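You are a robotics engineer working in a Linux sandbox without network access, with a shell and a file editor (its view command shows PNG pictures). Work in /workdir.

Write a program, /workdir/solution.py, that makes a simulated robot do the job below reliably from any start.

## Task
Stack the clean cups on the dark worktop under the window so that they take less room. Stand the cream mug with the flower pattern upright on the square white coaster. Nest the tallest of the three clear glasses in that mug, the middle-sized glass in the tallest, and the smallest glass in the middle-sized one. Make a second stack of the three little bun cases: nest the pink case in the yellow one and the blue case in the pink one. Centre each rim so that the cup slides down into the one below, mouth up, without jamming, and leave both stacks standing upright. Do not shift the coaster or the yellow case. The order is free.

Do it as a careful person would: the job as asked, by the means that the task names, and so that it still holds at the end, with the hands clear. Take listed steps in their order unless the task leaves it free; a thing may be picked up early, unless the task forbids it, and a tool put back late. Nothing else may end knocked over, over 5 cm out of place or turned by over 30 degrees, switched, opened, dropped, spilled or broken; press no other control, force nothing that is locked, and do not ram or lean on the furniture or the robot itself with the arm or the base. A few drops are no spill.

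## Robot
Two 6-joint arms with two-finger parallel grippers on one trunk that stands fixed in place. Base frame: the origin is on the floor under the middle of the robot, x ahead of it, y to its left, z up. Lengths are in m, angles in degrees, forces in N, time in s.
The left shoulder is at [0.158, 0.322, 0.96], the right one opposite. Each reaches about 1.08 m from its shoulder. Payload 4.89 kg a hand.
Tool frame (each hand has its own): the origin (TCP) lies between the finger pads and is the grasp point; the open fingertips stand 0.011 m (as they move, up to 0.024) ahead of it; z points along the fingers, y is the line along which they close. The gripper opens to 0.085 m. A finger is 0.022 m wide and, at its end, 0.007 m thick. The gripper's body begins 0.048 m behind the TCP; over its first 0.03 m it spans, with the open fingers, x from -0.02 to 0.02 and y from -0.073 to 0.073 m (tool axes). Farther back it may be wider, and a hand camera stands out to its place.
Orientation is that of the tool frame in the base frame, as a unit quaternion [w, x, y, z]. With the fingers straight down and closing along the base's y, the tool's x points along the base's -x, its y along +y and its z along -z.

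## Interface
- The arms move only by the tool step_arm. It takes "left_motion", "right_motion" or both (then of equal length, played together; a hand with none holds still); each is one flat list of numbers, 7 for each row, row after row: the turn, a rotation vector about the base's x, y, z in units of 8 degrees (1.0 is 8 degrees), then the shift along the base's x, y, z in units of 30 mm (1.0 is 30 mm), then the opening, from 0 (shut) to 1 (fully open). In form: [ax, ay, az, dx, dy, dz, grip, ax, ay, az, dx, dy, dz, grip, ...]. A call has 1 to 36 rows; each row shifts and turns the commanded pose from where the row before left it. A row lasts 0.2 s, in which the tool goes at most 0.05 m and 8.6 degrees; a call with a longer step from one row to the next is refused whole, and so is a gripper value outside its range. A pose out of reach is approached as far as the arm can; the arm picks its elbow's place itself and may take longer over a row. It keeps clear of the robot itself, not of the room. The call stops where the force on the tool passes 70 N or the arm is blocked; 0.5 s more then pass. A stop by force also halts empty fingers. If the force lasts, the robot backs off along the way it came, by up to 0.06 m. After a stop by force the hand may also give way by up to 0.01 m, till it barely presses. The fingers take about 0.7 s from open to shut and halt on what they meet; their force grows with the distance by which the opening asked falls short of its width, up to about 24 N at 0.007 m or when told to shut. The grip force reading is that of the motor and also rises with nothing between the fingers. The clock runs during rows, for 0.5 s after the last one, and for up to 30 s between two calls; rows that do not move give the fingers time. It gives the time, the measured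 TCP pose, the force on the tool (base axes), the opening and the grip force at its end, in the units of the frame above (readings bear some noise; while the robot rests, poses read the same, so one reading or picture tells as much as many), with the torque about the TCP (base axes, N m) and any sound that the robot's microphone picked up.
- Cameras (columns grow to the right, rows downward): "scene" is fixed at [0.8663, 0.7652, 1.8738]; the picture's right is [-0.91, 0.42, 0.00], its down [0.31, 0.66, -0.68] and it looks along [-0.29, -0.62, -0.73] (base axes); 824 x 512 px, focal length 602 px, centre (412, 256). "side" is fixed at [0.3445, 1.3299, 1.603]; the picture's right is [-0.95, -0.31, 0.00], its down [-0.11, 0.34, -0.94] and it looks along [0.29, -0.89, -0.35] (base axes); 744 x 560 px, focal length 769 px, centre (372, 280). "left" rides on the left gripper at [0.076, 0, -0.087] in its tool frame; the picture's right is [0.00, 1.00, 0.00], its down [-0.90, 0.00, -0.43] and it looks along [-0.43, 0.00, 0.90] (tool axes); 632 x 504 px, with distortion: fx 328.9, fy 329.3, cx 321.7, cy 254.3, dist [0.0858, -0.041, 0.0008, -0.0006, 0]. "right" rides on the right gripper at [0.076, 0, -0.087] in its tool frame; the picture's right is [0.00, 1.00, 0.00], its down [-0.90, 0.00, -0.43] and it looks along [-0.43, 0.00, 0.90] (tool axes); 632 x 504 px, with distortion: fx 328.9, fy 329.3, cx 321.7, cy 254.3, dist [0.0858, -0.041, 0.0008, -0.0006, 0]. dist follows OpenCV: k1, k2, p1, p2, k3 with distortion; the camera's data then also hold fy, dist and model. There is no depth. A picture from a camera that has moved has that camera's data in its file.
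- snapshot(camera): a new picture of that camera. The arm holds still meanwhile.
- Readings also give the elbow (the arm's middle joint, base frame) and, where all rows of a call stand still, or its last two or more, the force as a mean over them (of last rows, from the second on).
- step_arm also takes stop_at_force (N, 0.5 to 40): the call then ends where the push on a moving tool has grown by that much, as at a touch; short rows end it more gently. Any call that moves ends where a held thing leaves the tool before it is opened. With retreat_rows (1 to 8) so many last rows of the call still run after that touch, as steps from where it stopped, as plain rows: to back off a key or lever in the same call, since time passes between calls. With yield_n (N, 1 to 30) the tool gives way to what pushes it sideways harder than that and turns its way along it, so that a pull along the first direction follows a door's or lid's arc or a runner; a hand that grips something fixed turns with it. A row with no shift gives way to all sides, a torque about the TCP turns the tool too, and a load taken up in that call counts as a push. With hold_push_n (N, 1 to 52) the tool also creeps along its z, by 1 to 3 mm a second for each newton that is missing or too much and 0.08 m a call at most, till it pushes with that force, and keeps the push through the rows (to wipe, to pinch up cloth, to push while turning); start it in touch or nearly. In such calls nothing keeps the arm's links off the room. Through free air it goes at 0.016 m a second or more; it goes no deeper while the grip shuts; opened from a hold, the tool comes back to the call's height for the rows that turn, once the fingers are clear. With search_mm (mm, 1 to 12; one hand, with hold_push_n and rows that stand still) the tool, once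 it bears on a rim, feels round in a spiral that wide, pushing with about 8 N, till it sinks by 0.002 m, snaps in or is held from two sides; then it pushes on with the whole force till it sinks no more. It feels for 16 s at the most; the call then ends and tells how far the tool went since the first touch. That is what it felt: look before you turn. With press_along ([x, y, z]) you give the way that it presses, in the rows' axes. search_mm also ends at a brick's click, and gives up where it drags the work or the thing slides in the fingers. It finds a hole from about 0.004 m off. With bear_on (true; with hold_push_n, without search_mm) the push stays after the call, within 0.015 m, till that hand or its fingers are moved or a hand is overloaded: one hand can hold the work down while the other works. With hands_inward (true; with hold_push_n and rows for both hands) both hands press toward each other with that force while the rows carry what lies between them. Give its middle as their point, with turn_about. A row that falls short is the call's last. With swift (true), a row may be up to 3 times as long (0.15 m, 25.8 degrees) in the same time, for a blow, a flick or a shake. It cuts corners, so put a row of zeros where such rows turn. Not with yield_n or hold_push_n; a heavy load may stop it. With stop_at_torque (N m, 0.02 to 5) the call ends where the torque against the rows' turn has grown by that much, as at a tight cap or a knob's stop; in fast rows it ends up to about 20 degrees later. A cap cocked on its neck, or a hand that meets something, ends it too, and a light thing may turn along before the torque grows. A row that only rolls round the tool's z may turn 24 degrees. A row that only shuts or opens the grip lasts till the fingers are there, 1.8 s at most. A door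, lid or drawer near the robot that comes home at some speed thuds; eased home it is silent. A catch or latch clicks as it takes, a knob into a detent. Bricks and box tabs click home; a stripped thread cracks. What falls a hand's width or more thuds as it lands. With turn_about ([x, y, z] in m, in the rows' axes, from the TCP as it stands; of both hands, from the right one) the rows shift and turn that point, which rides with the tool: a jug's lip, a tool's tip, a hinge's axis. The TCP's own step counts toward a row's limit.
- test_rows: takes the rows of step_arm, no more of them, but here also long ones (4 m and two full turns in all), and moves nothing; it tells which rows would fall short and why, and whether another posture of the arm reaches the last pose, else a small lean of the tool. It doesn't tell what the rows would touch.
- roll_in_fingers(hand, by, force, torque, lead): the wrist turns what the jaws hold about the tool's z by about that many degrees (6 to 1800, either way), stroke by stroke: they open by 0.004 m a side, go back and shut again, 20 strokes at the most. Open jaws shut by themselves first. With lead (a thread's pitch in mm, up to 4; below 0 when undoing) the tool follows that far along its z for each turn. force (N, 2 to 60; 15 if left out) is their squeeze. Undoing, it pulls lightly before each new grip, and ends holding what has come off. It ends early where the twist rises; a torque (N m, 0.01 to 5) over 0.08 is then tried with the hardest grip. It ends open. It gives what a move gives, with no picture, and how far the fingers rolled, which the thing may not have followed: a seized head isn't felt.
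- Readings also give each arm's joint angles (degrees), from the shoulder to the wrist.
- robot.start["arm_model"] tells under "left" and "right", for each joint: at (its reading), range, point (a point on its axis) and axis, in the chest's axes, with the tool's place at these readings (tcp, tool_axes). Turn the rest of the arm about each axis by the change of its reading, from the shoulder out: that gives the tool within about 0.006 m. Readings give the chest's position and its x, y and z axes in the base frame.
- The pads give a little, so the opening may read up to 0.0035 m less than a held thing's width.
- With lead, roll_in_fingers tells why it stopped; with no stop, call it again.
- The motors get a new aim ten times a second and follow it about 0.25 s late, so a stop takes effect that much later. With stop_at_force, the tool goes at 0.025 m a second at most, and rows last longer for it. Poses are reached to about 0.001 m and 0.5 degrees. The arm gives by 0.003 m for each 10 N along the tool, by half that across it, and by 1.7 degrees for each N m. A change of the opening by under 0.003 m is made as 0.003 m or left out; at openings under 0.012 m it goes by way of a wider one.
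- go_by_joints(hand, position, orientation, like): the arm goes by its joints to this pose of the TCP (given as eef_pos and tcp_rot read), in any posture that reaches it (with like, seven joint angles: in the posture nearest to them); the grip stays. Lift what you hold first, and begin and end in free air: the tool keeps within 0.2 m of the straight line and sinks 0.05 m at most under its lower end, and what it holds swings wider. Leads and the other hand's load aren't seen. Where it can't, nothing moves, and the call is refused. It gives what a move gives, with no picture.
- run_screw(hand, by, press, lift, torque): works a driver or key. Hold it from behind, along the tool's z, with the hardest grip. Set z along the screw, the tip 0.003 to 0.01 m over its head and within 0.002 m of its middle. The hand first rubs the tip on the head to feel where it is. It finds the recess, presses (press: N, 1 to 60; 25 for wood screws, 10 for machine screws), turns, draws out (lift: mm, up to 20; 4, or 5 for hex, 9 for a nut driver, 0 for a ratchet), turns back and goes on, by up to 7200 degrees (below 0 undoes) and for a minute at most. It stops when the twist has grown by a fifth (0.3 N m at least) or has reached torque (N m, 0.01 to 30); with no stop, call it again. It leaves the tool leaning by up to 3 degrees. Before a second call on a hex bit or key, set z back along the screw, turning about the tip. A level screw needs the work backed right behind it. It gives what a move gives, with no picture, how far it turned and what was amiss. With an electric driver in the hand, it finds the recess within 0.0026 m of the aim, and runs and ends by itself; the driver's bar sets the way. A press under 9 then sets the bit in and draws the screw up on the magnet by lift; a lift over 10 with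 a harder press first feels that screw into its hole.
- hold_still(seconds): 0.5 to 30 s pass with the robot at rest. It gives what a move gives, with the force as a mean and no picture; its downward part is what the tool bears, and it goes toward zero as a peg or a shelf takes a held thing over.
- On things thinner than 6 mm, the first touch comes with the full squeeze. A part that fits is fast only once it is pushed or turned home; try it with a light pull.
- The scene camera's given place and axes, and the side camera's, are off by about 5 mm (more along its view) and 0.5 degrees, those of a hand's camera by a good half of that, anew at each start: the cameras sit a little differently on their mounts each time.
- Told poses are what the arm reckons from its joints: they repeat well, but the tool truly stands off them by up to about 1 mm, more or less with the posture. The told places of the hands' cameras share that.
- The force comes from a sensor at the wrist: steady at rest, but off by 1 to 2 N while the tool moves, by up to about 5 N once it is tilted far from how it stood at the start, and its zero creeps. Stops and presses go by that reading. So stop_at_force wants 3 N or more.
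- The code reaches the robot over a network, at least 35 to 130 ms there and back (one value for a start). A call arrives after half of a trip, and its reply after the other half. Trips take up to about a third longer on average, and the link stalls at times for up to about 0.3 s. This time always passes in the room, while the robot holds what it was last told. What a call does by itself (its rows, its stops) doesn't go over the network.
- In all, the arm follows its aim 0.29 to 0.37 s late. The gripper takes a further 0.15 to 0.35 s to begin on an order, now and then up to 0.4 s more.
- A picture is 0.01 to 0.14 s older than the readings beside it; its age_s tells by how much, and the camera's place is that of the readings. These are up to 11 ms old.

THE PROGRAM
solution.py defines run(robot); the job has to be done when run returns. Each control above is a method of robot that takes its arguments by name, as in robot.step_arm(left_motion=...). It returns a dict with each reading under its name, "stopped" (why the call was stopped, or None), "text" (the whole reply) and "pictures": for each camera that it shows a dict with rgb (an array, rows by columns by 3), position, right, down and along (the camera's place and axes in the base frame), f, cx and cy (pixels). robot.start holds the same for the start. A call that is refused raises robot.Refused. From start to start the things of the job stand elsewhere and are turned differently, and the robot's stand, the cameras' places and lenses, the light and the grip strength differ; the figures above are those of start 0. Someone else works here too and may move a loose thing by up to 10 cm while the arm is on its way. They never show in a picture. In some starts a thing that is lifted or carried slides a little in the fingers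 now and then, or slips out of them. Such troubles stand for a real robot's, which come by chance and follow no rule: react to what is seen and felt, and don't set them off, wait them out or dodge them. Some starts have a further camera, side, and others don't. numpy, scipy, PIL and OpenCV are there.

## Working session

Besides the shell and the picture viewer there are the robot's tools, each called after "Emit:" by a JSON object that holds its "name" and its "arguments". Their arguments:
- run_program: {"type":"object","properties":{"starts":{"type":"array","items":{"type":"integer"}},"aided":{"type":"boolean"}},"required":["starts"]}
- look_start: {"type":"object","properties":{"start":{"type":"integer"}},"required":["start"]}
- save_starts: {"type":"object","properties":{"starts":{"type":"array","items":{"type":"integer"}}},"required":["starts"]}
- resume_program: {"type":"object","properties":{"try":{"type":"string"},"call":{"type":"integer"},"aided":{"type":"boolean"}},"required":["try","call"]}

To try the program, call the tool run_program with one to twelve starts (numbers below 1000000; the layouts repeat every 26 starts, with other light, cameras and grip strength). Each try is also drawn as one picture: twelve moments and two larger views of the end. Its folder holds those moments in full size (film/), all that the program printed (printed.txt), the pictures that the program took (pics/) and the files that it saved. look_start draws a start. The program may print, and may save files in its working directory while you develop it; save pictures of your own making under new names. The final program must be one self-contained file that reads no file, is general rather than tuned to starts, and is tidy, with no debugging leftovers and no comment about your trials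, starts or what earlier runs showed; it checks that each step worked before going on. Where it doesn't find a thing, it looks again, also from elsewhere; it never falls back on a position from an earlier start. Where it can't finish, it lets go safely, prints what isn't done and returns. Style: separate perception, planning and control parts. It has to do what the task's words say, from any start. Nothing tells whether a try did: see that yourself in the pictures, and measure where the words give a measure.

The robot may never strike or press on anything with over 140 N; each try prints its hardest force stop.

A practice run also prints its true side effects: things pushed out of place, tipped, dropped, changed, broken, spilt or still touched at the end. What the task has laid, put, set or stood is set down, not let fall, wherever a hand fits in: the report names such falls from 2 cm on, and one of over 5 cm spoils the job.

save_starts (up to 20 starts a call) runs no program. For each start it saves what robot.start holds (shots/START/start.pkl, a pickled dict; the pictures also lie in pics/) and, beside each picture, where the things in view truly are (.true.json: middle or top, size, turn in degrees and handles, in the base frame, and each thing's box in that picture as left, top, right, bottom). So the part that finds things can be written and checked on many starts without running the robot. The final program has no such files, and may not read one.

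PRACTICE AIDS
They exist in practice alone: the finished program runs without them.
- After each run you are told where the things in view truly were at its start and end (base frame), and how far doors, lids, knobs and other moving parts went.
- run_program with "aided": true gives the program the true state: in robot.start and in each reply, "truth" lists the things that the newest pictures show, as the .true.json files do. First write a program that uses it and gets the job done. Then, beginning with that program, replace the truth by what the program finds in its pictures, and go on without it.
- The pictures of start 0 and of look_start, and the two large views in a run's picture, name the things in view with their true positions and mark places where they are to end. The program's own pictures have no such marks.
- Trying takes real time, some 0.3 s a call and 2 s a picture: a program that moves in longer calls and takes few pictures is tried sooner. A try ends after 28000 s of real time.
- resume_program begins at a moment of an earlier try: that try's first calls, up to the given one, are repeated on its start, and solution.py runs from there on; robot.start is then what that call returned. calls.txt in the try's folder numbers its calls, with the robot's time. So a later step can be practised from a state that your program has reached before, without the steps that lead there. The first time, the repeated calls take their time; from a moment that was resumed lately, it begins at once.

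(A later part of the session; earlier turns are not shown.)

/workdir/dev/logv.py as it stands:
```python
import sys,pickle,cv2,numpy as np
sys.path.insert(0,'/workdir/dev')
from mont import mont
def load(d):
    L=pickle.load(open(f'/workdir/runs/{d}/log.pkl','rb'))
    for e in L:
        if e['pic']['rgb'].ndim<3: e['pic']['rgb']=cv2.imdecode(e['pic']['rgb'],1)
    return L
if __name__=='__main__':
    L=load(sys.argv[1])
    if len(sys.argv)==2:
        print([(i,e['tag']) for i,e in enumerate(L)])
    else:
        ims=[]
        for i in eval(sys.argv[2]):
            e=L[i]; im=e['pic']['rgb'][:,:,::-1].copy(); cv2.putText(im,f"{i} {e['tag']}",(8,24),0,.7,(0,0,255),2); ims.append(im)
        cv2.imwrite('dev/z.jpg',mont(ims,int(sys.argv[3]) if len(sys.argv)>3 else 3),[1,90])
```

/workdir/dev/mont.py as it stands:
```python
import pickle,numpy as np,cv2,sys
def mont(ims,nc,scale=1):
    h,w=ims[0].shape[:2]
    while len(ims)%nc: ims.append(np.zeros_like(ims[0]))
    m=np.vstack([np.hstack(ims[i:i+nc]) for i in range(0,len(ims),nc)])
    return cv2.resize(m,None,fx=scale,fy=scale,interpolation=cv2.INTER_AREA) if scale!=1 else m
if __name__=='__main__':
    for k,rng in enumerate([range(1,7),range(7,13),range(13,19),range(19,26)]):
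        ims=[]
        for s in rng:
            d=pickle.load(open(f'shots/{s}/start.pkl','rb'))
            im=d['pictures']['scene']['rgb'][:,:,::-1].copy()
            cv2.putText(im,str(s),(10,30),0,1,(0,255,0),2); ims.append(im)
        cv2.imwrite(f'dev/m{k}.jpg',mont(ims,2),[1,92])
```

View /workdir/dev/za.jpg

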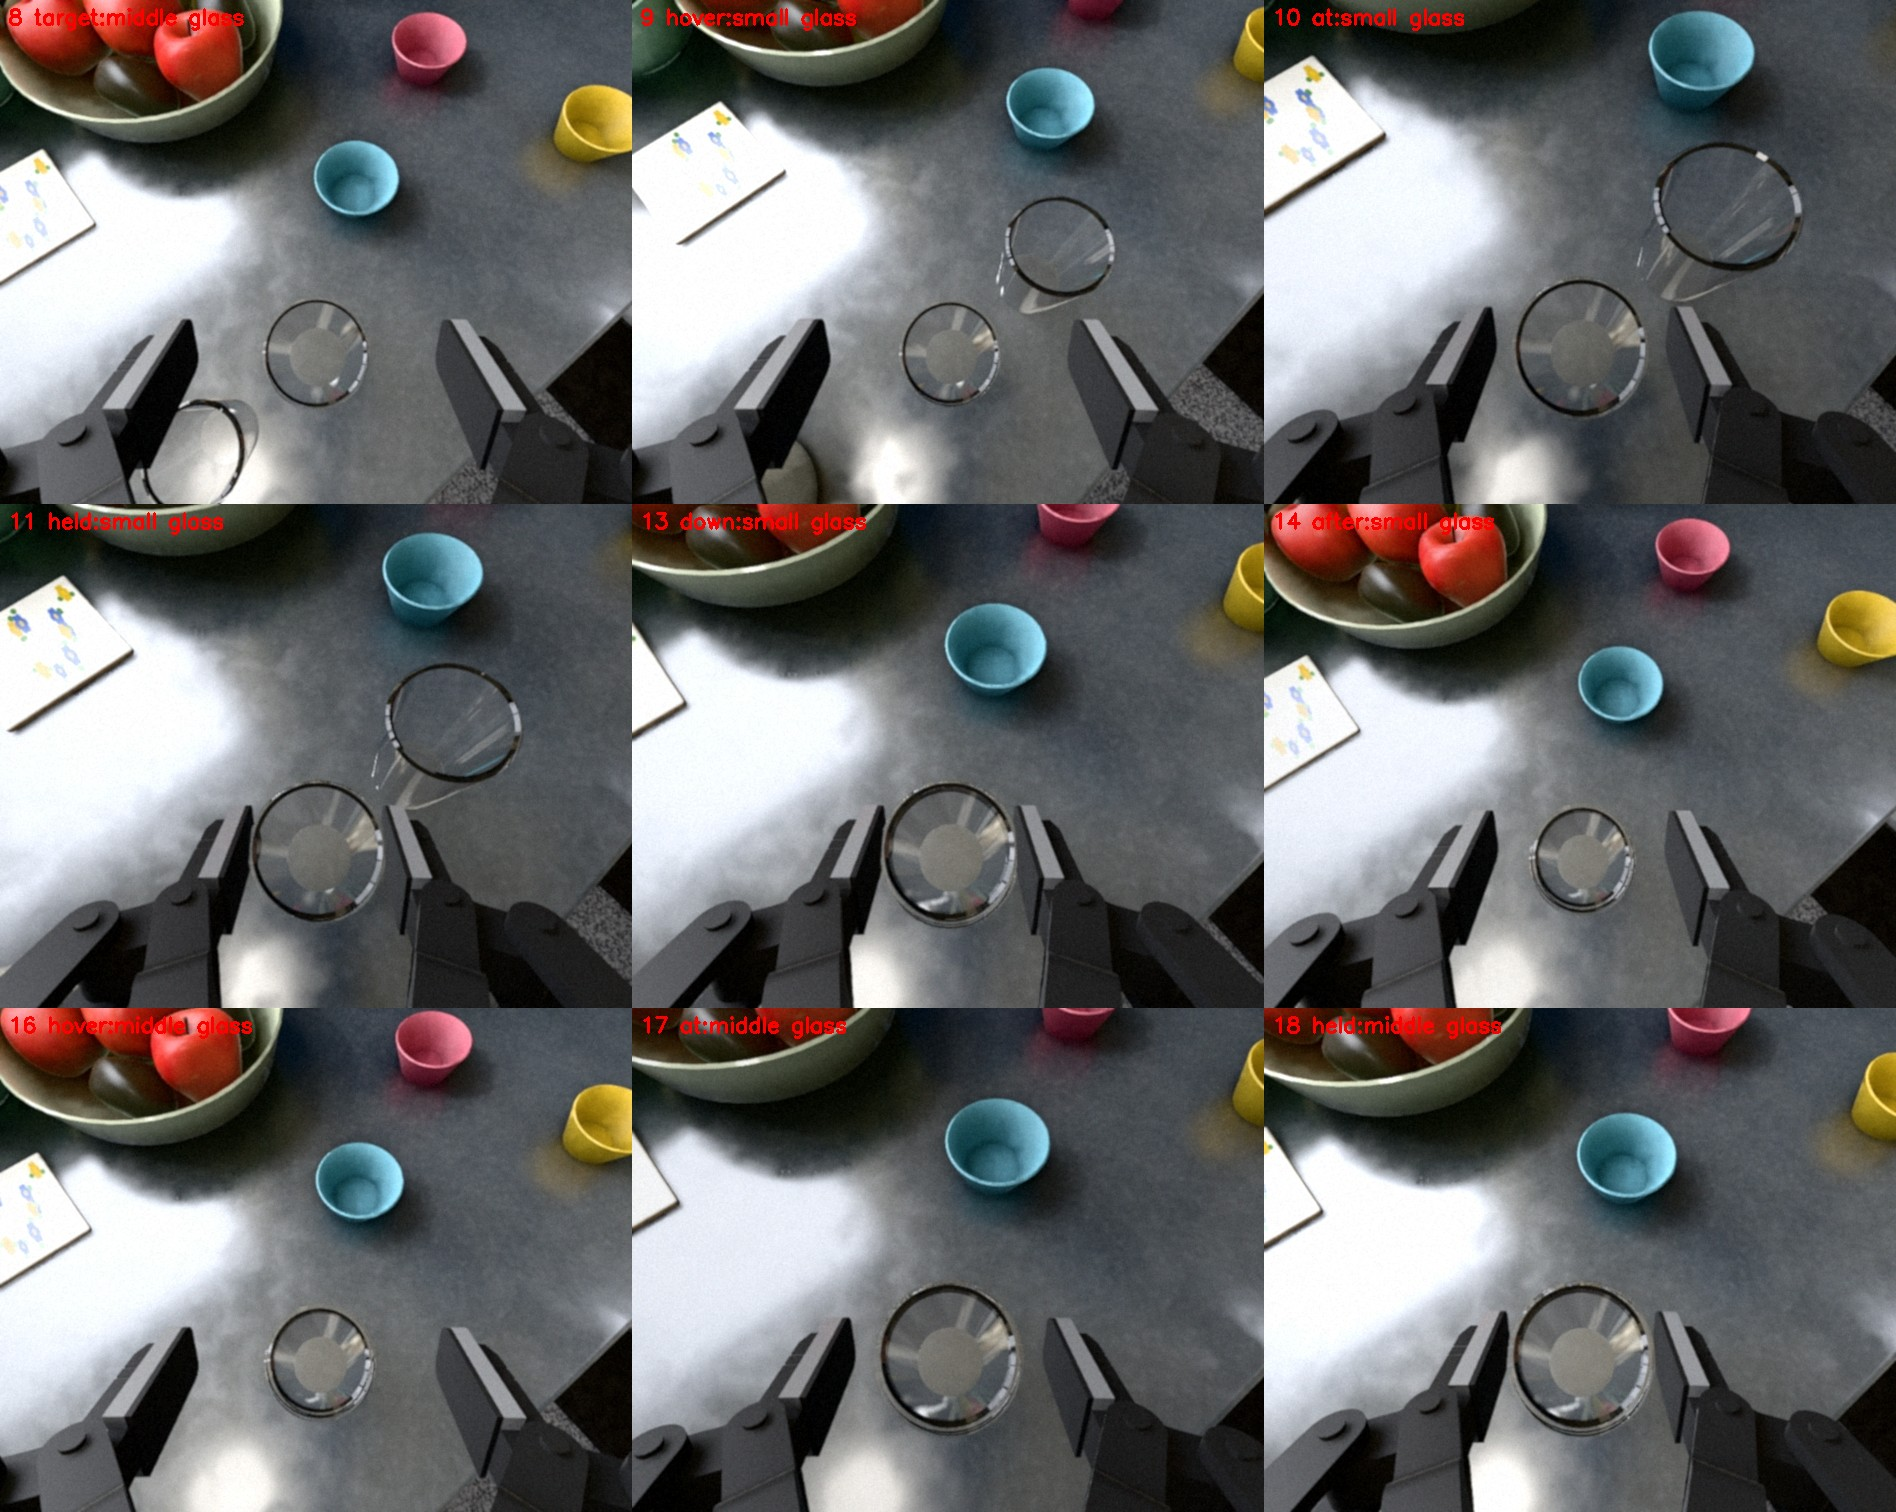

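View /workdir/dev/zb.jpg

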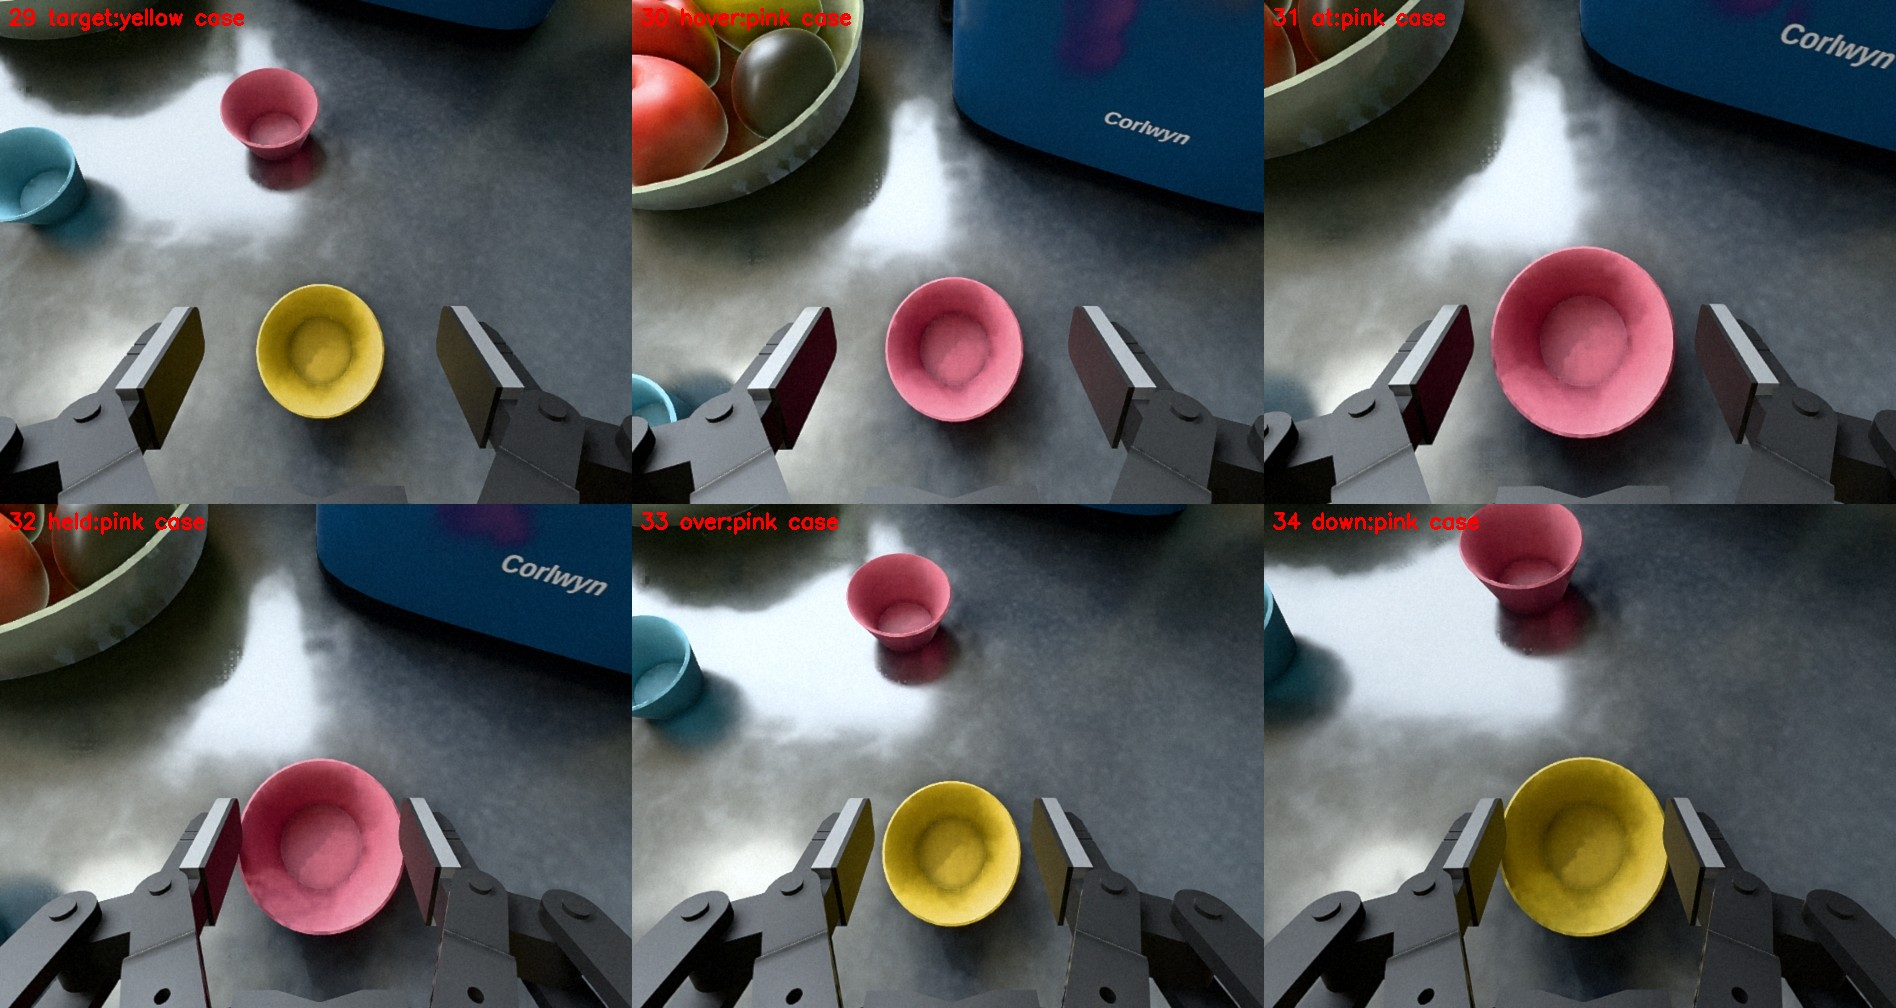

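```bash
cd /workdir; cat > dev/q.py <<'E'
import sys; sys.path.insert(0,'dev')
from logv import *
import json,glob
np.set_printoptions(precision=4,suppress=True)
for d in ['004_start21','004_start1','004_start16']:
    L=load(d); print(d)
    for i,e in enumerate(L):
        if 'small' in e['tag'] or 'middle' in e['tag']:
            print(i,e['tag'],[(o['name'][:5],o['centre'],o.get('tilt')) for o in e['truth'] if o['name'] in('sherry glass','juice glass') and 'centre' in o],e['force'])
L=load('004_start21')
for i in range(29,36):
    print(L[i]['tag'],L[i]['width'],L[i]['force']); 
    for o in L[i]['truth']:
        if o['name']=='bun case': print('   ',o)
S=set()
for f in glob.glob('shots/*/pics/*.true.json'):
    for o in json.load(open(f))['things']:
        if o['name'] in('bun case','sherry glass','juice glass','tumbler','flowered mug','coaster'): S.add((o['name'],str(o.get('size'))))
print(S)
E
python dev/q.py; cat runs/003_start0/printed.txt | tail -40
```

```text
004_start21
8 target:middle glass [('juice', [0.801, -0.073, 0.95], 0), ('sherr', [0.799, 0.004, 0.945], 0)] [-0.6 -1.7  0.6]
9 hover:small glass [('juice', [0.801, -0.073, 0.95], 0), ('sherr', [0.799, 0.004, 0.945], 0)] [-0.1 -1.7  0.9]
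10 at:small glass [('juice', [0.801, -0.073, 0.95], 0), ('sherr', [0.799, 0.004, 0.945], 0)] [-0.4 -1.9  0.9]
11 held:small glass [('juice', [0.801, -0.073, 0.95], 0), ('sherr', [0.799, 0.004, 0.958], 0)] [-0.5 -1.8 -1. ]
12 over:small glass [('juice', [0.801, -0.073, 0.95], 0), ('sherr', [0.8, -0.074, 1.039], 0)] [-0.4 -1.3 -1. ]
13 down:small glass [('juice', [0.801, -0.073, 0.95], 0), ('sherr', [0.8, -0.073, 0.967], 0)] [-0.4 -1.7  0.7]
14 after:small glass [('juice', [0.801, -0.073, 0.95], 0), ('sherr', [0.801, -0.073, 0.964], 0)] [-0.5 -1.8  0.1]
16 hover:middle glass [('juice', [0.801, -0.073, 0.95], 0), ('sherr', [0.801, -0.073, 0.964], 0)] [ 0.  -2.   0.7]
17 at:middle glass [('juice', [0.801, -0.073, 0.95], 0), ('sherr', [0.801, -0.073, 0.964], 0)] [-0.3 -1.8  0.8]
18 held:middle glass [('juice', [0.801, -0.074, 0.961], 0), ('sherr', [0.801, -0.074, 0.975], 0)] [-0.7 -1.8 -2.5]
19 over:middle glass [('juice', [0.809, 0.319, 1.063], 0), ('sherr', [0.809, 0.318, 1.077], 0)] [-0.3 -1.8 -3.3]
20 down:middle glass [('juice', [0.809, 0.317, 0.976], 0), ('sherr', [0.809, 0.317, 0.99], 0)] [-0.3 -1.8 -3.2]
21 after:middle glass [('juice', [0.81, 0.321, 0.959], 0), ('sherr', [0.809, 0.321, 0.973], 0)] [-0.3 -1.7 -0.4]
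004_start1
8 target:middle glass [('juice', [0.904, -0.046, 0.95], 0), ('sherr', [0.806, -0.221, 0.945], 0)] [-3.1  0.  -0.4]
9 hover:small glass [('juice', [0.904, -0.046, 0.95], 0), ('sherr', [0.806, -0.221, 0.945], 0)] [-2.9  0.7 -0.8]
10 at:small glass [('juice', [0.904, -0.046, 0.95], 0), ('sherr', [0.806, -0.221, 0.945], 0)] [-3.9  1.1 -0.4]
11 held:small glass [('juice', [0.904, -0.046, 0.95], 0), ('sherr', [0.806, -0.221, 0.956], 0)] [-3.1  0.8 -3.1]
12 over:small glass [('juice', [0.904, -0.046, 0.95], 0), ('sherr', [0.903, -0.046, 1.038], 1)] [-3.   0.  -1.5]
13 down:small glass [('juice', [0.904, -0.046, 0.95], 0), ('sherr', [0.904, -0.046, 0.965], 0)] [-3.4  1.2  0. ]
14 after:small glass [('juice', [0.904, -0.046, 0.95], 0), ('sherr', [0.904, -0.046, 0.955], 0)] [-2.9  0.1 -1.1]
16 hover:middle glass [('juice', [0.904, -0.046, 0.95], 0), ('sherr', [0.904, -0.046, 0.955], 0)] [-0.1 -0.4  0. ]
17 at:middle glass [('juice', [0.904, -0.046, 0.95], 0), ('sherr', [0.904, -0.046, 0.955], 0)] [-0.1 -1.1  0.6]
18 held:middle glass [('juice', [0.904, -0.046, 0.962], 0), ('sherr', [0.904, -0.046, 0.967], 0)] [ 0.3 -0.8 -3.3]
19 over:middle glass [('juice', [0.791, 0.07, 1.063], 0), ('sherr', [0.791, 0.07, 1.068], 0)] [ 0.  -1.5 -3. ]
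20 down:middle glass [('juice', [0.791, 0.07, 0.979], 0), ('sherr', [0.791, 0.07, 0.984], 0)] [-0.3 -1.4 -2.9]
21 after:middle glass [('juice', [0.79, 0.071, 0.959], 0), ('sherr', [0.79, 0.071, 0.964], 0)] [ 0.1 -1.  -0.6]
004_start16
8 target:middle glass [('juice', [0.802, -0.17, 0.95], 0), ('sherr', [0.885, -0.221, 0.945], 0)] [0.3 1.4 0.1]
10 target:middle glass [('juice', [0.804, -0.18, 0.95], 0), ('sherr', [0.885, -0.221, 0.945], 0)] [-0.2  0.   0. ]
11 hover:small glass [('juice', [0.804, -0.18, 0.95], 0), ('sherr', [0.885, -0.221, 0.945], 0)] [-0.2 -0.3 -0.5]
12 at:small glass [('juice', [0.804, -0.18, 0.95], 0), ('sherr', [0.885, -0.221, 0.945], 0)] [-0.6 -0.4  0.1]
13 held:small glass [('juice', [0.804, -0.18, 0.95], 0), ('sherr', [0.885, -0.222, 0.957], 0)] [-0.8 -0.3 -2.2]
14 over:small glass [('juice', [0.804, -0.18, 0.95], 0), ('sherr', [0.803, -0.18, 1.038], 1)] [-0.2 -0.7 -1.8]
15 down:small glass [('juice', [0.804, -0.18, 0.95], 0), ('sherr', [0.804, -0.18, 0.965], 0)] [-0.3 -0.3 -0.3]
16 after:small glass [('juice', [0.804, -0.18, 0.95], 0), ('sherr', [0.804, -0.18, 0.955], 0)] [-0.2 -0.2 -0.5]
18 hover:middle glass [('juice', [0.804, -0.18, 0.95], 0), ('sherr', [0.804, -0.18, 0.955], 0)] [-0.3  0.   0.1]
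19 at:middle glass [('juice', [0.804, -0.18, 0.95], 0), ('sherr', [0.804, -0.18, 0.955], 0)] [-0.8 -0.3  0.2]
20 held:middle glass [('juice', [0.804, -0.18, 0.962], 0), ('sherr', [0.804, -0.18, 0.967], 0)] [-0.3 -0.4 -3.5]
21 over:middle glass [('juice', [0.99, 0.127, 1.063], 0), ('sherr', [0.99, 0.127, 1.068], 0)] [-0.3 -0.5 -2.9]
22 down:middle glass [('juice', [0.989, 0.126, 0.977], 0), ('sherr', [0.989, 0.126, 0.982], 0)] [-0.4  0.2 -2.2]
23 after:middle glass [('juice', [0.991, 0.123, 0.959], 0), ('sherr', [0.991, 0.123, 0.964], 0)] [-0.4 -0.5  0.3]
target:yellow case 0.0852 [-1.1  1.   1.2]
    {'name': 'bun case', 'centre': [0.964, -0.326, 0.926], 'size': [0.068, 0.068, 0.031], 'yaw': 91.0, 'tilt': 0, 'foot_top_z': [0.91, 0.941]}
    {'name': 'bun case', 'top': [0.809, -0.38, 0.914], 'size': [0.032, 0.032], 'yaw': 25.0}
    {'name': 'bun case', 'centre': [0.892, -0.181, 0.926], 'size': [0.068, 0.068, 0.031], 'yaw': -111.0, 'tilt': 0, 'foot_top_z': [0.91, 0.941]}
    {'name': 'bun case', 'top': [0.964, -0.326, 0.914], 'size': [0.032, 0.032], 'yaw': 91.0}
    {'name': 'bun case', 'centre': [0.809, -0.38, 0.926], 'size': [0.068, 0.068, 0.031], 'yaw': 25.0, 'tilt': 0, 'foot_top_z': [0.91, 0.941]}
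hover:pink case 0.0852 [-1.3  0.7  0.4]
    {'name': 'bun case', 'centre': [0.964, -0.326, 0.926], 'size': [0.068, 0.068, 0.031], 'yaw': 91.0, 'tilt': 0, 'foot_top_z': [0.91, 0.941]}
    {'name': 'bun case', 'top': [0.809, -0.38, 0.914], 'size': [0.032, 0.032], 'yaw': 25.0}
    {'name': 'bun case', 'centre': [0.892, -0.181, 0.926], 'size': [0.068, 0.068, 0.031], 'yaw': -111.0, 'tilt': 0, 'foot_top_z': [0.91, 0.941]}
    {'name': 'bun case', 'top': [0.964, -0.326, 0.914], 'size': [0.032, 0.032], 'yaw': 91.0}
    {'name': 'bun case', 'centre': [0.809, -0.38, 0.926], 'size': [0.068, 0.068, 0.031], 'yaw': 25.0, 'tilt': 0, 'foot_top_z': [0.91, 0.941]}
at:pink case 0.0819 [-0.3  1.4  0.4]
    {'name': 'bun case', 'centre': [0.964, -0.326, 0.926], 'size': [0.068, 0.068, 0.031], 'yaw': 91.0, 'tilt': 0, 'foot_top_z': [0.91, 0.941]}
    {'name': 'bun case', 'top': [0.809, -0.38, 0.914], 'size': [0.032, 0.032], 'yaw': 25.0}
    {'name': 'bun case', 'centre': [0.892, -0.181, 0.926], 'size': [0.068, 0.068, 0.031], 'yaw': -111.0, 'tilt': 0, 'foot_top_z': [0.91, 0.941]}
    {'name': 'bun case', 'top': [0.964, -0.326, 0.914], 'size': [0.032, 0.032], 'yaw': 91.0}
    {'name': 'bun case', 'centre': [0.809, -0.38, 0.926], 'size': [0.068, 0.068, 0.031], 'yaw': 25.0, 'tilt': 0, 'foot_top_z': [0.91, 0.941]}
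held:pink case 0.0612 [-1.   0.6  0.5]
    {'name': 'bun case', 'centre': [0.964, -0.327, 0.926], 'size': [0.068, 0.068, 0.031], 'yaw': 90.0, 'tilt': 0, 'foot_top_z': [0.91, 0.941]}
    {'name': 'bun case', 'top': [0.809, -0.38, 0.914], 'size': [0.032, 0.032], 'yaw': 25.0}
    {'name': 'bun case', 'centre': [0.892, -0.181, 0.926], 'size': [0.068, 0.068, 0.031], 'yaw': -111.0, 'tilt': 0, 'foot_top_z': [0.91, 0.941]}
    {'name': 'bun case', 'top': [0.964, -0.327, 0.914], 'size': [0.032, 0.032], 'yaw': 90.0}
    {'name': 'bun case', 'centre': [0.809, -0.38, 0.926], 'size': [0.068, 0.068, 0.031], 'yaw': 25.0, 'tilt': 0, 'foot_top_z': [0.91, 0.941]}
over:pink case 0.0612 [-0.8  1.1  0.3]
    {'name': 'bun case', 'centre': [0.964, -0.327, 0.926], 'size': [0.068, 0.068, 0.031], 'yaw': 90.0, 'tilt': 0, 'foot_top_z': [0.91, 0.941]}
    {'name': 'bun case', 'top': [0.809, -0.38, 0.914], 'size': [0.032, 0.032], 'yaw': 25.0}
    {'name': 'bun case', 'centre': [0.892, -0.181, 0.926], 'size': [0.068, 0.068, 0.031], 'yaw': -111.0, 'tilt': 0, 'foot_top_z': [0.91, 0.941]}
    {'name': 'bun case', 'top': [0.964, -0.327, 0.914], 'size': [0.032, 0.032], 'yaw': 90.0}
    {'name': 'bun case', 'centre': [0.809, -0.38, 0.926], 'size': [0.068, 0.068, 0.031], 'yaw': 25.0, 'tilt': 0, 'foot_top_z': [0.91, 0.941]}
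down:pink case 0.0612 [-0.4  1.3  1.1]
    {'name': 'bun case', 'centre': [0.964, -0.327, 0.926], 'size': [0.068, 0.068, 0.031], 'yaw': 90.0, 'tilt': 0, 'foot_top_z': [0.91, 0.941]}
    {'name': 'bun case', 'top': [0.809, -0.38, 0.914], 'size': [0.032, 0.032], 'yaw': 25.0}
    {'name': 'bun case', 'centre': [0.892, -0.181, 0.926], 'size': [0.068, 0.068, 0.031], 'yaw': -111.0, 'tilt': 0, 'foot_top_z': [0.91, 0.941]}
    {'name': 'bun case', 'top': [0.964, -0.327, 0.914], 'size': [0.032, 0.032], 'yaw': 90.0}
    {'name': 'bun case', 'centre': [0.809, -0.38, 0.925], 'size': [0.068, 0.068, 0.031], 'yaw': 25.0, 'tilt': 0, 'foot_top_z': [0.91, 0.941]}
after:pink case 0.0825 [-1.1  1.4  0.3]
    {'name': 'bun case', 'centre': [0.964, -0.327, 0.926], 'size': [0.068, 0.068, 0.031], 'yaw': 90.0, 'tilt': 0, 'foot_top_z': [0.91, 0.941]}
    {'name': 'bun case', 'top': [0.809, -0.38, 0.914], 'size': [0.032, 0.032], 'yaw': 25.0}
    {'name': 'bun case', 'centre': [0.892, -0.181, 0.926], 'size': [0.068, 0.068, 0.031], 'yaw': -111.0, 'tilt': 0, 'foot_top_z': [0.91, 0.941]}
    {'name': 'bun case', 'top': [0.964, -0.327, 0.914], 'size': [0.032, 0.032], 'yaw': 90.0}
    {'name': 'bun case', 'centre': [0.809, -0.38, 0.926], 'size': [0.068, 0.068, 0.031], 'yaw': 25.0, 'tilt': 0, 'foot_top_z': [0.91, 0.941]}
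{('bun case', '[0.068, 0.068, 0.031]'), ('sherry glass', '[0.05, 0.049, 0.07]'), ('bun case', '[0.032, 0.032]'), ('flowered mug', '[0.117, 0.078, 0.098]'), ('coaster', '[0.095, 0.095, 0.005]'), ('tumbler', '[0.068, 0.066, 0.1]'), ('juice glass', '[0.056, 0.055, 0.08]'), ('juice glass', '[0.031, 0.031]'), ('tumbler', '[0.04, 0.04]')}
left_gripper_width: 0.0853
left_grip_force: 
blue open right t 93.2 p [ 0.7852 -0.3708  0.9736] err [ 0.4  0.  -1. ] rot 0.44 F [-1.7  0.8  2.5] T [-0.11  0.07 -0.06] w 0.0803 gf 0.0
[]
 left t 103.2 p [0.7196 0.2003 1.2002] err [-0.4  0.3  0.2] rot 0.16 F [ 1.6 -0.1 -1.4] T [ 0.03  0.01 -0.08] w 0.0853 gf 0.1
[  1.7   6.8   0.   94.8 144.5  74.2 163.5]
tumbler above left t 106.4 p [0.7644 0.0706 1.1402] err [0.1 0.3 0.2] rot 0.17 F [ 1.6 -0.1 -1.2] T [ 0.03  0.06 -0.1 ] w 0.0853 gf 0.1
tumbler at left t 109.2 p [0.7638 0.0705 1.0218] err [-0.5  0.2 -0.1] rot 0.17 F [ 2.  -0.2 -1. ] T [ 0.04  0.1  -0.12] w 0.0853 gf 0.1
tumbler shut left t 111.4 p [0.7638 0.0705 1.0218] err [-0.5  0.2 -0.1] rot 0.17 F [ 2.  -0.5 -1. ] T [ 0.07  0.08 -0.09] w 0.0676 gf 23.3
tumbler lifted left t 113.0 p [0.7637 0.0704 1.0314] err [-0.6  0.1 -0.5] rot 0.23 F [ 1.8 -0.3 -7.1] T [ 0.02  0.02 -0.11] w 0.0676 gf 23.6
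tumbler over left t 118.3 p [0.8375 0.253  1.1345] err [ 0.7  0.6 -0.4] rot 0.2 F [ 1.8 -0.4 -6.7] T [ 0.07  0.03 -0.03] w 0.0676 gf 23.9
tumbler near left t 121.6 p [0.8378 0.253  1.0359] err [ 1.   0.6 -0. ] rot 0.2 F [ 1.7 -0.3 -6.5] T [ 0.07  0.05 -0.02] w 0.0676 gf 23.5
STOPPED stopped in row 4 (left hand): the force on the tool changed by as much as was asked; the commanded pose now lies on the row's line, as far along as the tool got
tumbler down left t 123.4 p [0.8376 0.2525 1.0277] err [0. 0. 0.] rot 0.0 F [ 1.8 -0.8 -3.3] T [0.16 0.05 0.03] w 0.0676 gf 23.8
corner z [0.8418 0.2511 1.0078] time: 123.4
left_eef_pos: [0.8376, 0.2525, 1.0277]
left_tcp_rot: [0.062, 0.912, -0.147, 0.378]
left_contact_force: [1.8, -0.8, -3.3]
left_torque: [0.16, 0.05, 0.03]
left_gripper_width: 0.0676
left_gri
tumbler open left t 125.6 p [0.8376 0.2525 1.0277] err [0. 0. 0.] rot 0.0 F [ 1.4 -0.5 -0.7] T [0.12 0.07 0.  ] w 0.0801 gf 0.0
[]
mug above left t 129.0 p [0.8387 0.2521 1.1399] err [-0.4  0.5 -0.1] rot 0.2 F [ 1.6  0.2 -1.5] T [ 0.03  0.   -0.11] w 0.0853 gf 0.0
mug at left t 131.8 p [0.8385 0.2518 1.0121] err [-0.6  0.2  0.5] rot 0.2 F [ 1.5  0.1 -0.9] T [ 0.05  0.04 -0.07] w 0.0853 gf 0.0
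mug shut left t 133.9 p [0.8384 0.2519 1.012 ] err [-0.7  0.3  0.4] rot 0.06 F [ 2.  -0.1 -0.7] T [-0.01  0.18 -0.06] w 0.0796 gf 21.8
mug lifted left t 135.5 p [0.8389 0.252  1.0209] err [-0.2  0.4 -0.7] rot 0.17 F [ 1.7  0.2 -9.8] T [ 0.03 -0.01 -0.11] w 0.0796 gf 21.4
mug over left t 140.1 p [0.8868 0.0295 1.0312] err [-0.5 -0.5 -0.4] rot 0.33 F [ 1.3 -0.5 -9.3] T [ 0.06  0.02 -0.07] w 0.0796 gf 21.8
mug near left t 141.6 p [0.8869 0.0295 1.0242] err [-0.4 -0.5 -0.4] rot 0.33 F [ 1.8 -0.6 -9. ] T [ 0.09  0.09 -0.08] w 0.0796 gf 21.5
STOPPED stopped in row 4 (left hand): the force on the tool changed by as much as was asked; the commanded pose now lies on the row's line, as far along as the tool got
mug down left t 143.4 p [0.8868 0.03   1.0172] err [0. 0. 0.] rot 0.0 F [ 2.  -1.1 -7. ] T [ 0.07  0.06 -0.02] w 0.0796 gf 21.9
corner z [0.8885 0.029  0.9996] time: 143.4
left_eef_pos: [0.8868, 0.03, 1.0172]
left_tcp_rot: [0.102, 0.889, -0.247, 0.37]
left_contact_force: [2.0, -1.1, -7.0]
left_torque: [0.07, 0.06, -0.02]
left_gripper_width: 0.0796
left_grip_
mug open left t 145.6 p [0.8868 0.03   1.0172] err [0. 0. 0.] rot 0.0 F [ 1.7 -0.6 -1.3] T [ 0.07  0.02 -0.08] w 0.0853 gf 0.2
[]
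```

```bash
cd /workdir; cat > dev/q.py <<'E'
import sys; sys.path.insert(0,'dev')
from logv import *
np.set_printoptions(precision=4,suppress=True)
for d in ['004_start21','004_start1','004_start16']:
    L=load(d); print(d)
    for i,e in enumerate(L):
        if e['tag'].split(':')[0] in('at','held','down','after') and 'glass' in e['tag']:
            print(i,e['tag'],[(o['name'][:5],o['centre'][2],o.get('yaw')) for o in e['truth'] if o['name'] in('sherry glass','juice glass','tumbler','flowered mug') and 'centre' in o])
L=pickle.load(open('runs/003_start0/log.pkl','rb'))
for t,c,r in L:
    print(t,c,[(o['name'][:5],o['centre'][2],o.get('yaw')) for o in r['truth'] if o['name'] in('sherry glass','juice glass') and 'centre' in o]) if ('sherry' in t or 'juice' in t) else None
E
python dev/q.py; grep -E "^(pink|blue|STOP)" runs/003_start0/printed.txt | cut -c1-200; cat dev/exp1.py
```

```text
004_start21
10 at:small glass [('flowe', 0.959, -158.0), ('tumbl', 0.96, -104.0), ('juice', 0.95, 32.0), ('sherr', 0.945, 93.0)]
11 held:small glass [('flowe', 0.959, -158.0), ('tumbl', 0.96, -104.0), ('juice', 0.95, 32.0), ('sherr', 0.958, 93.0)]
13 down:small glass [('flowe', 0.959, -158.0), ('tumbl', 0.96, -104.0), ('juice', 0.95, 33.0), ('sherr', 0.967, 97.0)]
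14 after:small glass [('flowe', 0.959, -158.0), ('tumbl', 0.96, -104.0), ('juice', 0.95, 33.0), ('sherr', 0.964, 97.0)]
17 at:middle glass [('flowe', 0.959, -158.0), ('tumbl', 0.96, -104.0), ('juice', 0.95, 33.0), ('sherr', 0.964, 97.0)]
18 held:middle glass [('flowe', 0.959, -158.0), ('tumbl', 0.96, -104.0), ('juice', 0.961, 32.0), ('sherr', 0.975, 97.0)]
20 down:middle glass [('flowe', 0.959, -158.0), ('tumbl', 0.96, -104.0), ('juice', 0.976, 58.0), ('sherr', 0.99, 122.0)]
21 after:middle glass [('flowe', 0.959, -158.0), ('tumbl', 0.96, -104.0), ('juice', 0.959, 60.0), ('sherr', 0.973, 124.0)]
24 at:tall glass [('flowe', 0.959, -158.0), ('tumbl', 0.96, -104.0), ('juice', 0.959, 60.0), ('sherr', 0.973, 124.0)]
25 held:tall glass [('flowe', 0.959, -158.0), ('tumbl', 0.971, -104.0), ('juice', 0.97, 60.0), ('sherr', 0.984, 124.0)]
27 down:tall glass [('flowe', 0.959, -158.0), ('tumbl', 0.972, -116.0), ('juice', 0.971, 47.0), ('sherr', 0.985, 111.0)]
28 after:tall glass [('flowe', 0.959, -158.0), ('tumbl', 0.966, -117.0), ('juice', 0.965, 47.0), ('sherr', 0.979, 111.0)]
004_start1
10 at:small glass [('flowe', 0.959, 139.0), ('tumbl', 0.96, -62.0), ('juice', 0.95, 84.0), ('sherr', 0.945, -162.0)]
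11 held:small glass [('flowe', 0.959, 139.0), ('tumbl', 0.96, -62.0), ('juice', 0.95, 84.0), ('sherr', 0.956, -162.0)]
13 down:small glass [('flowe', 0.959, 139.0), ('tumbl', 0.96, -62.0), ('juice', 0.95, 84.0), ('sherr', 0.965, -150.0)]
14 after:small glass [('flowe', 0.959, 139.0), ('tumbl', 0.96, -62.0), ('juice', 0.95, 84.0), ('sherr', 0.955, -148.0)]
17 at:middle glass [('flowe', 0.959, 139.0), ('tumbl', 0.96, -62.0), ('juice', 0.95, 84.0), ('sherr', 0.955, -148.0)]
18 held:middle glass [('flowe', 0.959, 139.0), ('tumbl', 0.96, -62.0), ('juice', 0.962, 84.0), ('sherr', 0.967, -148.0)]
20 down:middle glass [('flowe', 0.959, 139.0), ('tumbl', 0.96, -62.0), ('juice', 0.979, 94.0), ('sherr', 0.984, -138.0)]
21 after:middle glass [('flowe', 0.959, 139.0), ('tumbl', 0.96, -62.0), ('juice', 0.959, 93.0), ('sherr', 0.964, -138.0)]
24 at:tall glass [('flowe', 0.959, 139.0), ('tumbl', 0.96, -62.0), ('juice', 0.959, 93.0), ('sherr', 0.964, -138.0)]
25 held:tall glass [('flowe', 0.959, 139.0), ('tumbl', 0.972, -62.0), ('juice', 0.971, 93.0), ('sherr', 0.976, -138.0)]
27 down:tall glass [('flowe', 0.959, 139.0), ('tumbl', 0.972, -49.0), ('juice', 0.971, 106.0), ('sherr', 0.977, -126.0)]
28 after:tall glass [('flowe', 0.959, 139.0), ('tumbl', 0.966, -49.0), ('juice', 0.965, 107.0), ('sherr', 0.97, -125.0)]
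004_start16
12 at:small glass [('flowe', 0.959, 151.0), ('tumbl', 0.96, -27.0), ('juice', 0.95, 96.0), ('sherr', 0.945, 9.0)]
13 held:small glass [('flowe', 0.959, 151.0), ('tumbl', 0.96, -27.0), ('juice', 0.95, 96.0), ('sherr', 0.957, 9.0)]
15 down:small glass [('flowe', 0.959, 151.0), ('tumbl', 0.96, -27.0), ('juice', 0.95, 96.0), ('sherr', 0.965, 12.0)]
16 after:small glass [('flowe', 0.959, 151.0), ('tumbl', 0.96, -27.0), ('juice', 0.95, 95.0), ('sherr', 0.955, 18.0)]
19 at:middle glass [('flowe', 0.959, 151.0), ('tumbl', 0.96, -27.0), ('juice', 0.95, 95.0), ('sherr', 0.955, 18.0)]
20 held:middle glass [('flowe', 0.959, 151.0), ('tumbl', 0.96, -27.0), ('juice', 0.962, 95.0), ('sherr', 0.967, 18.0)]
22 down:middle glass [('flowe', 0.959, 151.0), ('tumbl', 0.96, -26.0), ('juice', 0.977, 116.0), ('sherr', 0.982, 39.0)]
23 after:middle glass [('flowe', 0.959, 151.0), ('tumbl', 0.96, -26.0), ('juice', 0.959, 116.0), ('sherr', 0.964, 39.0)]
26 at:tall glass [('flowe', 0.959, 151.0), ('tumbl', 0.96, -26.0), ('juice', 0.959, 116.0), ('sherr', 0.964, 39.0)]
27 held:tall glass [('flowe', 0.959, 151.0), ('tumbl', 0.971, -26.0), ('juice', 0.97, 116.0), ('sherr', 0.975, 39.0)]
29 down:tall glass [('flowe', 0.959, 151.0), ('tumbl', 0.973, -28.0), ('juice', 0.972, 114.0), ('sherr', 0.977, 37.0)]
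30 after:tall glass [('flowe', 0.959, 151.0), ('tumbl', 0.966, -27.0), ('juice', 0.965, 116.0), ('sherr', 0.97, 39.0)]
sherry high right [('juice', 0.95, -117.0), ('sherr', 0.945, 53.0)]
sherry pre right [('juice', 0.95, -117.0), ('sherr', 0.945, 53.0)]
sherry shut right [('juice', 0.95, -117.0), ('sherr', 0.945, 53.0)]
sherry lifted right [('juice', 0.95, -117.0), ('sherr', 1.04, 53.0)]
sherry over right [('juice', 0.95, -117.0), ('sherr', 1.04, 61.0)]
sherry over side [('juice', 0.95, -117.0), ('sherr', 1.04, 61.0)]
sherry down right [('juice', 0.95, -117.0), ('sherr', 0.962, 61.0)]
sherry after right [('juice', 0.95, -117.0), ('sherr', 0.955, 63.0)]
juice high right [('juice', 0.95, -117.0), ('sherr', 0.955, 63.0)]
juice pre right [('juice', 0.95, -117.0), ('sherr', 0.955, 63.0)]
juice shut right [('juice', 0.95, -117.0), ('sherr', 0.955, 63.0)]
juice lifted right [('juice', 1.065, -117.0), ('sherr', 1.07, 63.0)]
juice over right [('juice', 1.065, -105.0), ('sherr', 1.07, 75.0)]
juice over side [('juice', 1.064, -105.0), ('sherr', 1.07, 75.0)]
juice down right [('juice', 0.977, -105.0), ('sherr', 0.983, 75.0)]
juice after right [('juice', 0.959, -104.0), ('sherr', 0.964, 76.0)]
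STOPPED stopped in row 4 (right hand): the force on the tool changed by as much as was asked; the commanded pose now lies on the row's line, as far along as the tool got
STOPPED stopped in row 4 (right hand): the force on the tool changed by as much as was asked; the commanded pose now lies on the row's line, as far along as the tool got
pink above right t 53.2 p [ 0.9223 -0.3248  1.1409] err [0.6 0.1 0.9] rot 0.11 F [-2.8  1.2  2.4] T [-0.13 -0.03 -0.12] w 0.0853 gf 0.0
pink at right t 56.5 p [ 0.9221 -0.3249  0.9531] err [0.4 0.  0.2] rot 0.17 F [-2.   0.5  2.1] T [-0.06  0.01 -0.04] w 0.0853 gf 0.1
pink shut right t 58.6 p [ 0.9221 -0.3249  0.9531] err [0.4 0.  0.2] rot 0.17 F [-1.9  0.4  2.3] T [-0.02 -0.01  0.  ] w 0.0603 gf 0.3
pink lifted right t 60.2 p [ 0.9221 -0.325   0.9632] err [ 0.4 -0.1  0.3] rot 0.17 F [-1.9  0.6  1.5] T [-0.06 -0.03 -0.06] w 0.0603 gf 0.1
pink over right t 64.2 p [ 0.7867 -0.3706  0.9989] err [ 1.   0.2 -0. ] rot 0.29 F [-1.6  0.9  1.8] T [-0.08  0.04 -0.06] w 0.0603 gf 1.2
pink near right t 66.3 p [ 0.7865 -0.3708  0.9694] err [ 0.8 -0.   3.5] rot 0.2 F [-1.6  1.   7.5] T [-0.1  -0.02 -0.09] w 0.0629 gf 4.4
STOPPED stopped in row 3 (right hand): the force on the tool changed by as much as was asked; the commanded pose now lies on the row's line, as far along as the tool got
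pink down right t 67.5 p [ 0.7865 -0.3708  0.9689] err [0. 0. 0.] rot 0.0 F [-2.1  1.   1.9] T [-0.08 -0.01 -0.05] w 0.0629 gf 7.0
pink open right t 69.7 p [ 0.7866 -0.3708  0.969 ] err [0.1 0.  0.1] rot 0.44 F [-1.9  0.6  1.1] T [-0.05 -0.07 -0.04] w 0.0803 gf 0.1
blue above right t 75.0 p [ 0.9108 -0.1653  1.1402] err [-1.2  0.4  0.2] rot 0.8 F [-1.5  0.3  1.7] T [-0.05  0.02 -0.03] w 0.0853 gf 0.0
blue at right t 78.4 p [ 0.9114 -0.1657  0.9531] err [-0.6 -0.   0.2] rot 0.67 F [-2.3  0.   2.7] T [-0.07  0.02 -0.03] w 0.0853 gf 0.1
blue shut right t 80.7 p [ 0.9113 -0.1656  0.9532] err [-0.7  0.1  0.3] rot 0.55 F [-2.3  0.3  2.8] T [-0.11  0.03 -0.05] w 0.0601 gf 0.2
blue lifted right t 82.2 p [ 0.9113 -0.1655  0.9635] err [-0.7  0.2  0.6] rot 0.55 F [-2.9  0.1  1.5] T [-0.04 -0.15 -0.08] w 0.0603 gf 0.0
blue over right t 87.5 p [ 0.7851 -0.3706  1.0053] err [-0.6  0.2  0.4] rot 0.57 F [-2.   1.   1.9] T [-0.12 -0.02 -0.09] w 0.0601 gf 0.1
blue near right t 89.6 p [ 0.7849 -0.3708  0.9746] err [-0.8 -0.   2.7] rot 0.43 F [-2.2  0.7  5.5] T [ 0.   -0.08 -0.06] w 0.0603 gf 0.4
STOPPED stopped in row 3 (right hand): the force on the tool changed by as much as was asked; the commanded pose now lies on the row's line, as far along as the tool got
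blue down right t 90.8 p [ 0.7848 -0.3708  0.9746] err [0. 0. 0.] rot 0.0 F [-2.5  1.4  2.9] T [-0.09 -0.13 -0.13] w 0.0603 gf 0.9
blue open right t 93.2 p [ 0.7852 -0.3708  0.9736] err [ 0.4  0.  -1. ] rot 0.44 F [-1.7  0.8  2.5] T [-0.11  0.07 -0.06] w 0.0803 gf 0.0
STOPPED stopped in row 4 (left hand): the force on the tool changed by as much as was asked; the commanded pose now lies on the row's line, as far along as the tool got
STOPPED stopped in row 4 (left hand): the force on the tool changed by as much as was asked; the commanded pose now lies on the row's line, as far along as the tool got
LOG=[]
def tip(w): return 0.011+np.sqrt(.05715**2-(.0376-(.085-w)/2)**2)-.043
def tcp_for(c,R,w): return np.array(c)-tip(w)*R[:,2]+.011*R[:,0]
def head(arm,xy,extra=12):
    v=np.array(xy[:2])-arm.kin.base[:2]
    return np.degrees(np.arctan2(v[1],v[0]))+arm.kin.side*extra
def snap(robot,cam,tag):
    r=robot.snapshot(camera=cam); LOG.append((tag,cam,r)); pickle.dump(LOG,open('log.pkl','wb'))
def transfer(robot,arm,name,src,top,w,dst,dst_top,final_top,depth=.008,tilt=45):
    R=tool_axes(head(arm,src,6),tilt)
    g=tcp_for([*src,top-depth],R,w)
    arm.line(arm.p*[1,1,0]+[0,0,1.14],grip=1)
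    arm.line(g*[1,1,0]+[0,0,1.14],R); arm.show(name+' above')
    snap(robot,arm.hand,name+' high')
    arm.line(g+[0,0,.045]); snap(robot,arm.hand,name+' pre')
    arm.line(g,step=.015,grip=min(1,(w+.016)/.085)); arm.show(name+' at')
    r=arm.line(g,grip=(w-.008)/.085,hold=4); arm.show(name+' shut')
    snap(robot,arm.hand,name+' shut')
    arm.line(g+[0,0,.01],hold=3); arm.show(name+' lifted')
    h=top-.91
    z=dst_top+h+.015-top
    arm.line(g+[0,0,z],step=.02); snap(robot,arm.hand,name+' lifted')
    R2=tool_axes(head(arm,dst,6),tilt)
    d=tcp_for([*dst,top-depth+z],R2,w)
    arm.line(d,R2,step=.02,hold=3); arm.show(name+' over'); snap(robot,arm.hand,name+' over');snap(robot,'side',name+' over')
    low=tcp_for([*dst,max(final_top-depth,dst_top-.003)],R2,w)
    arm.line(low+[0,0,.008],step=.01,hold=2); arm.show(name+' near')
    r=arm.line(low-[0,0,.002],step=.003,stop_at_force=4); arm.show(name+' down'); print('corner z',(arm.mp+tip(w)*R2[:,2]-.011*R2[:,0]),r['text'][:200])
    snap(robot,arm.hand,name+' down')
    r=arm.line(arm.p,grip=min(1,(w+.012)/.085),hold=4); arm.show(name+' open'); print([l for l in r['text'].split('\n') if 'sound' in l or 'heard' in l])
    arm.line(arm.p+[0,0,.04]); snap(robot,arm.hand,name+' after')
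def run(robot):
    np.set_printoptions(precision=4,suppress=True)
    r=Arm(robot,'right'); l=Arm(robot,'left')
    rep=r.joints([.72,-.2,1.2],tool_axes(head(r,[.72,-.2],6),45)); r.show(); print(r.q); print(rep['text'],list(rep['pictures']))
    snap(robot,'right','survey')
    transfer(robot,r,'sherry',(.793,-.225),.98,.05,(.809,-.103),.99,.989)
    transfer(robot,r,'juice',(.809,-.103),.99,.056,(.768,.068),1.01,.999)
    transfer(robot,r,'pink',(.926,-.324),.941,.068,(.79,-.37),.941,.945)
    transfer(robot,r,'blue',(.916,-.164),.941,.068,(.79,-.37),.947,.95)
    r.line(r.p*[1,1,0]+[0,0,1.14]); r.line([.65,-.3,1.2])
    l.joints([.72,.2,1.2],tool_axes(head(l,[.72,.2],6),45)); l.show(); print(l.q)
    snap(robot,'left','survey')
    transfer(robot,l,'tumbler',(.768,.068),1.01,.068,(.841,.251),1.008,1.016)
    transfer(robot,l,'mug',(.841,.251),1.008,.078,(.889,.029),.915,1.013,depth=.014)
```

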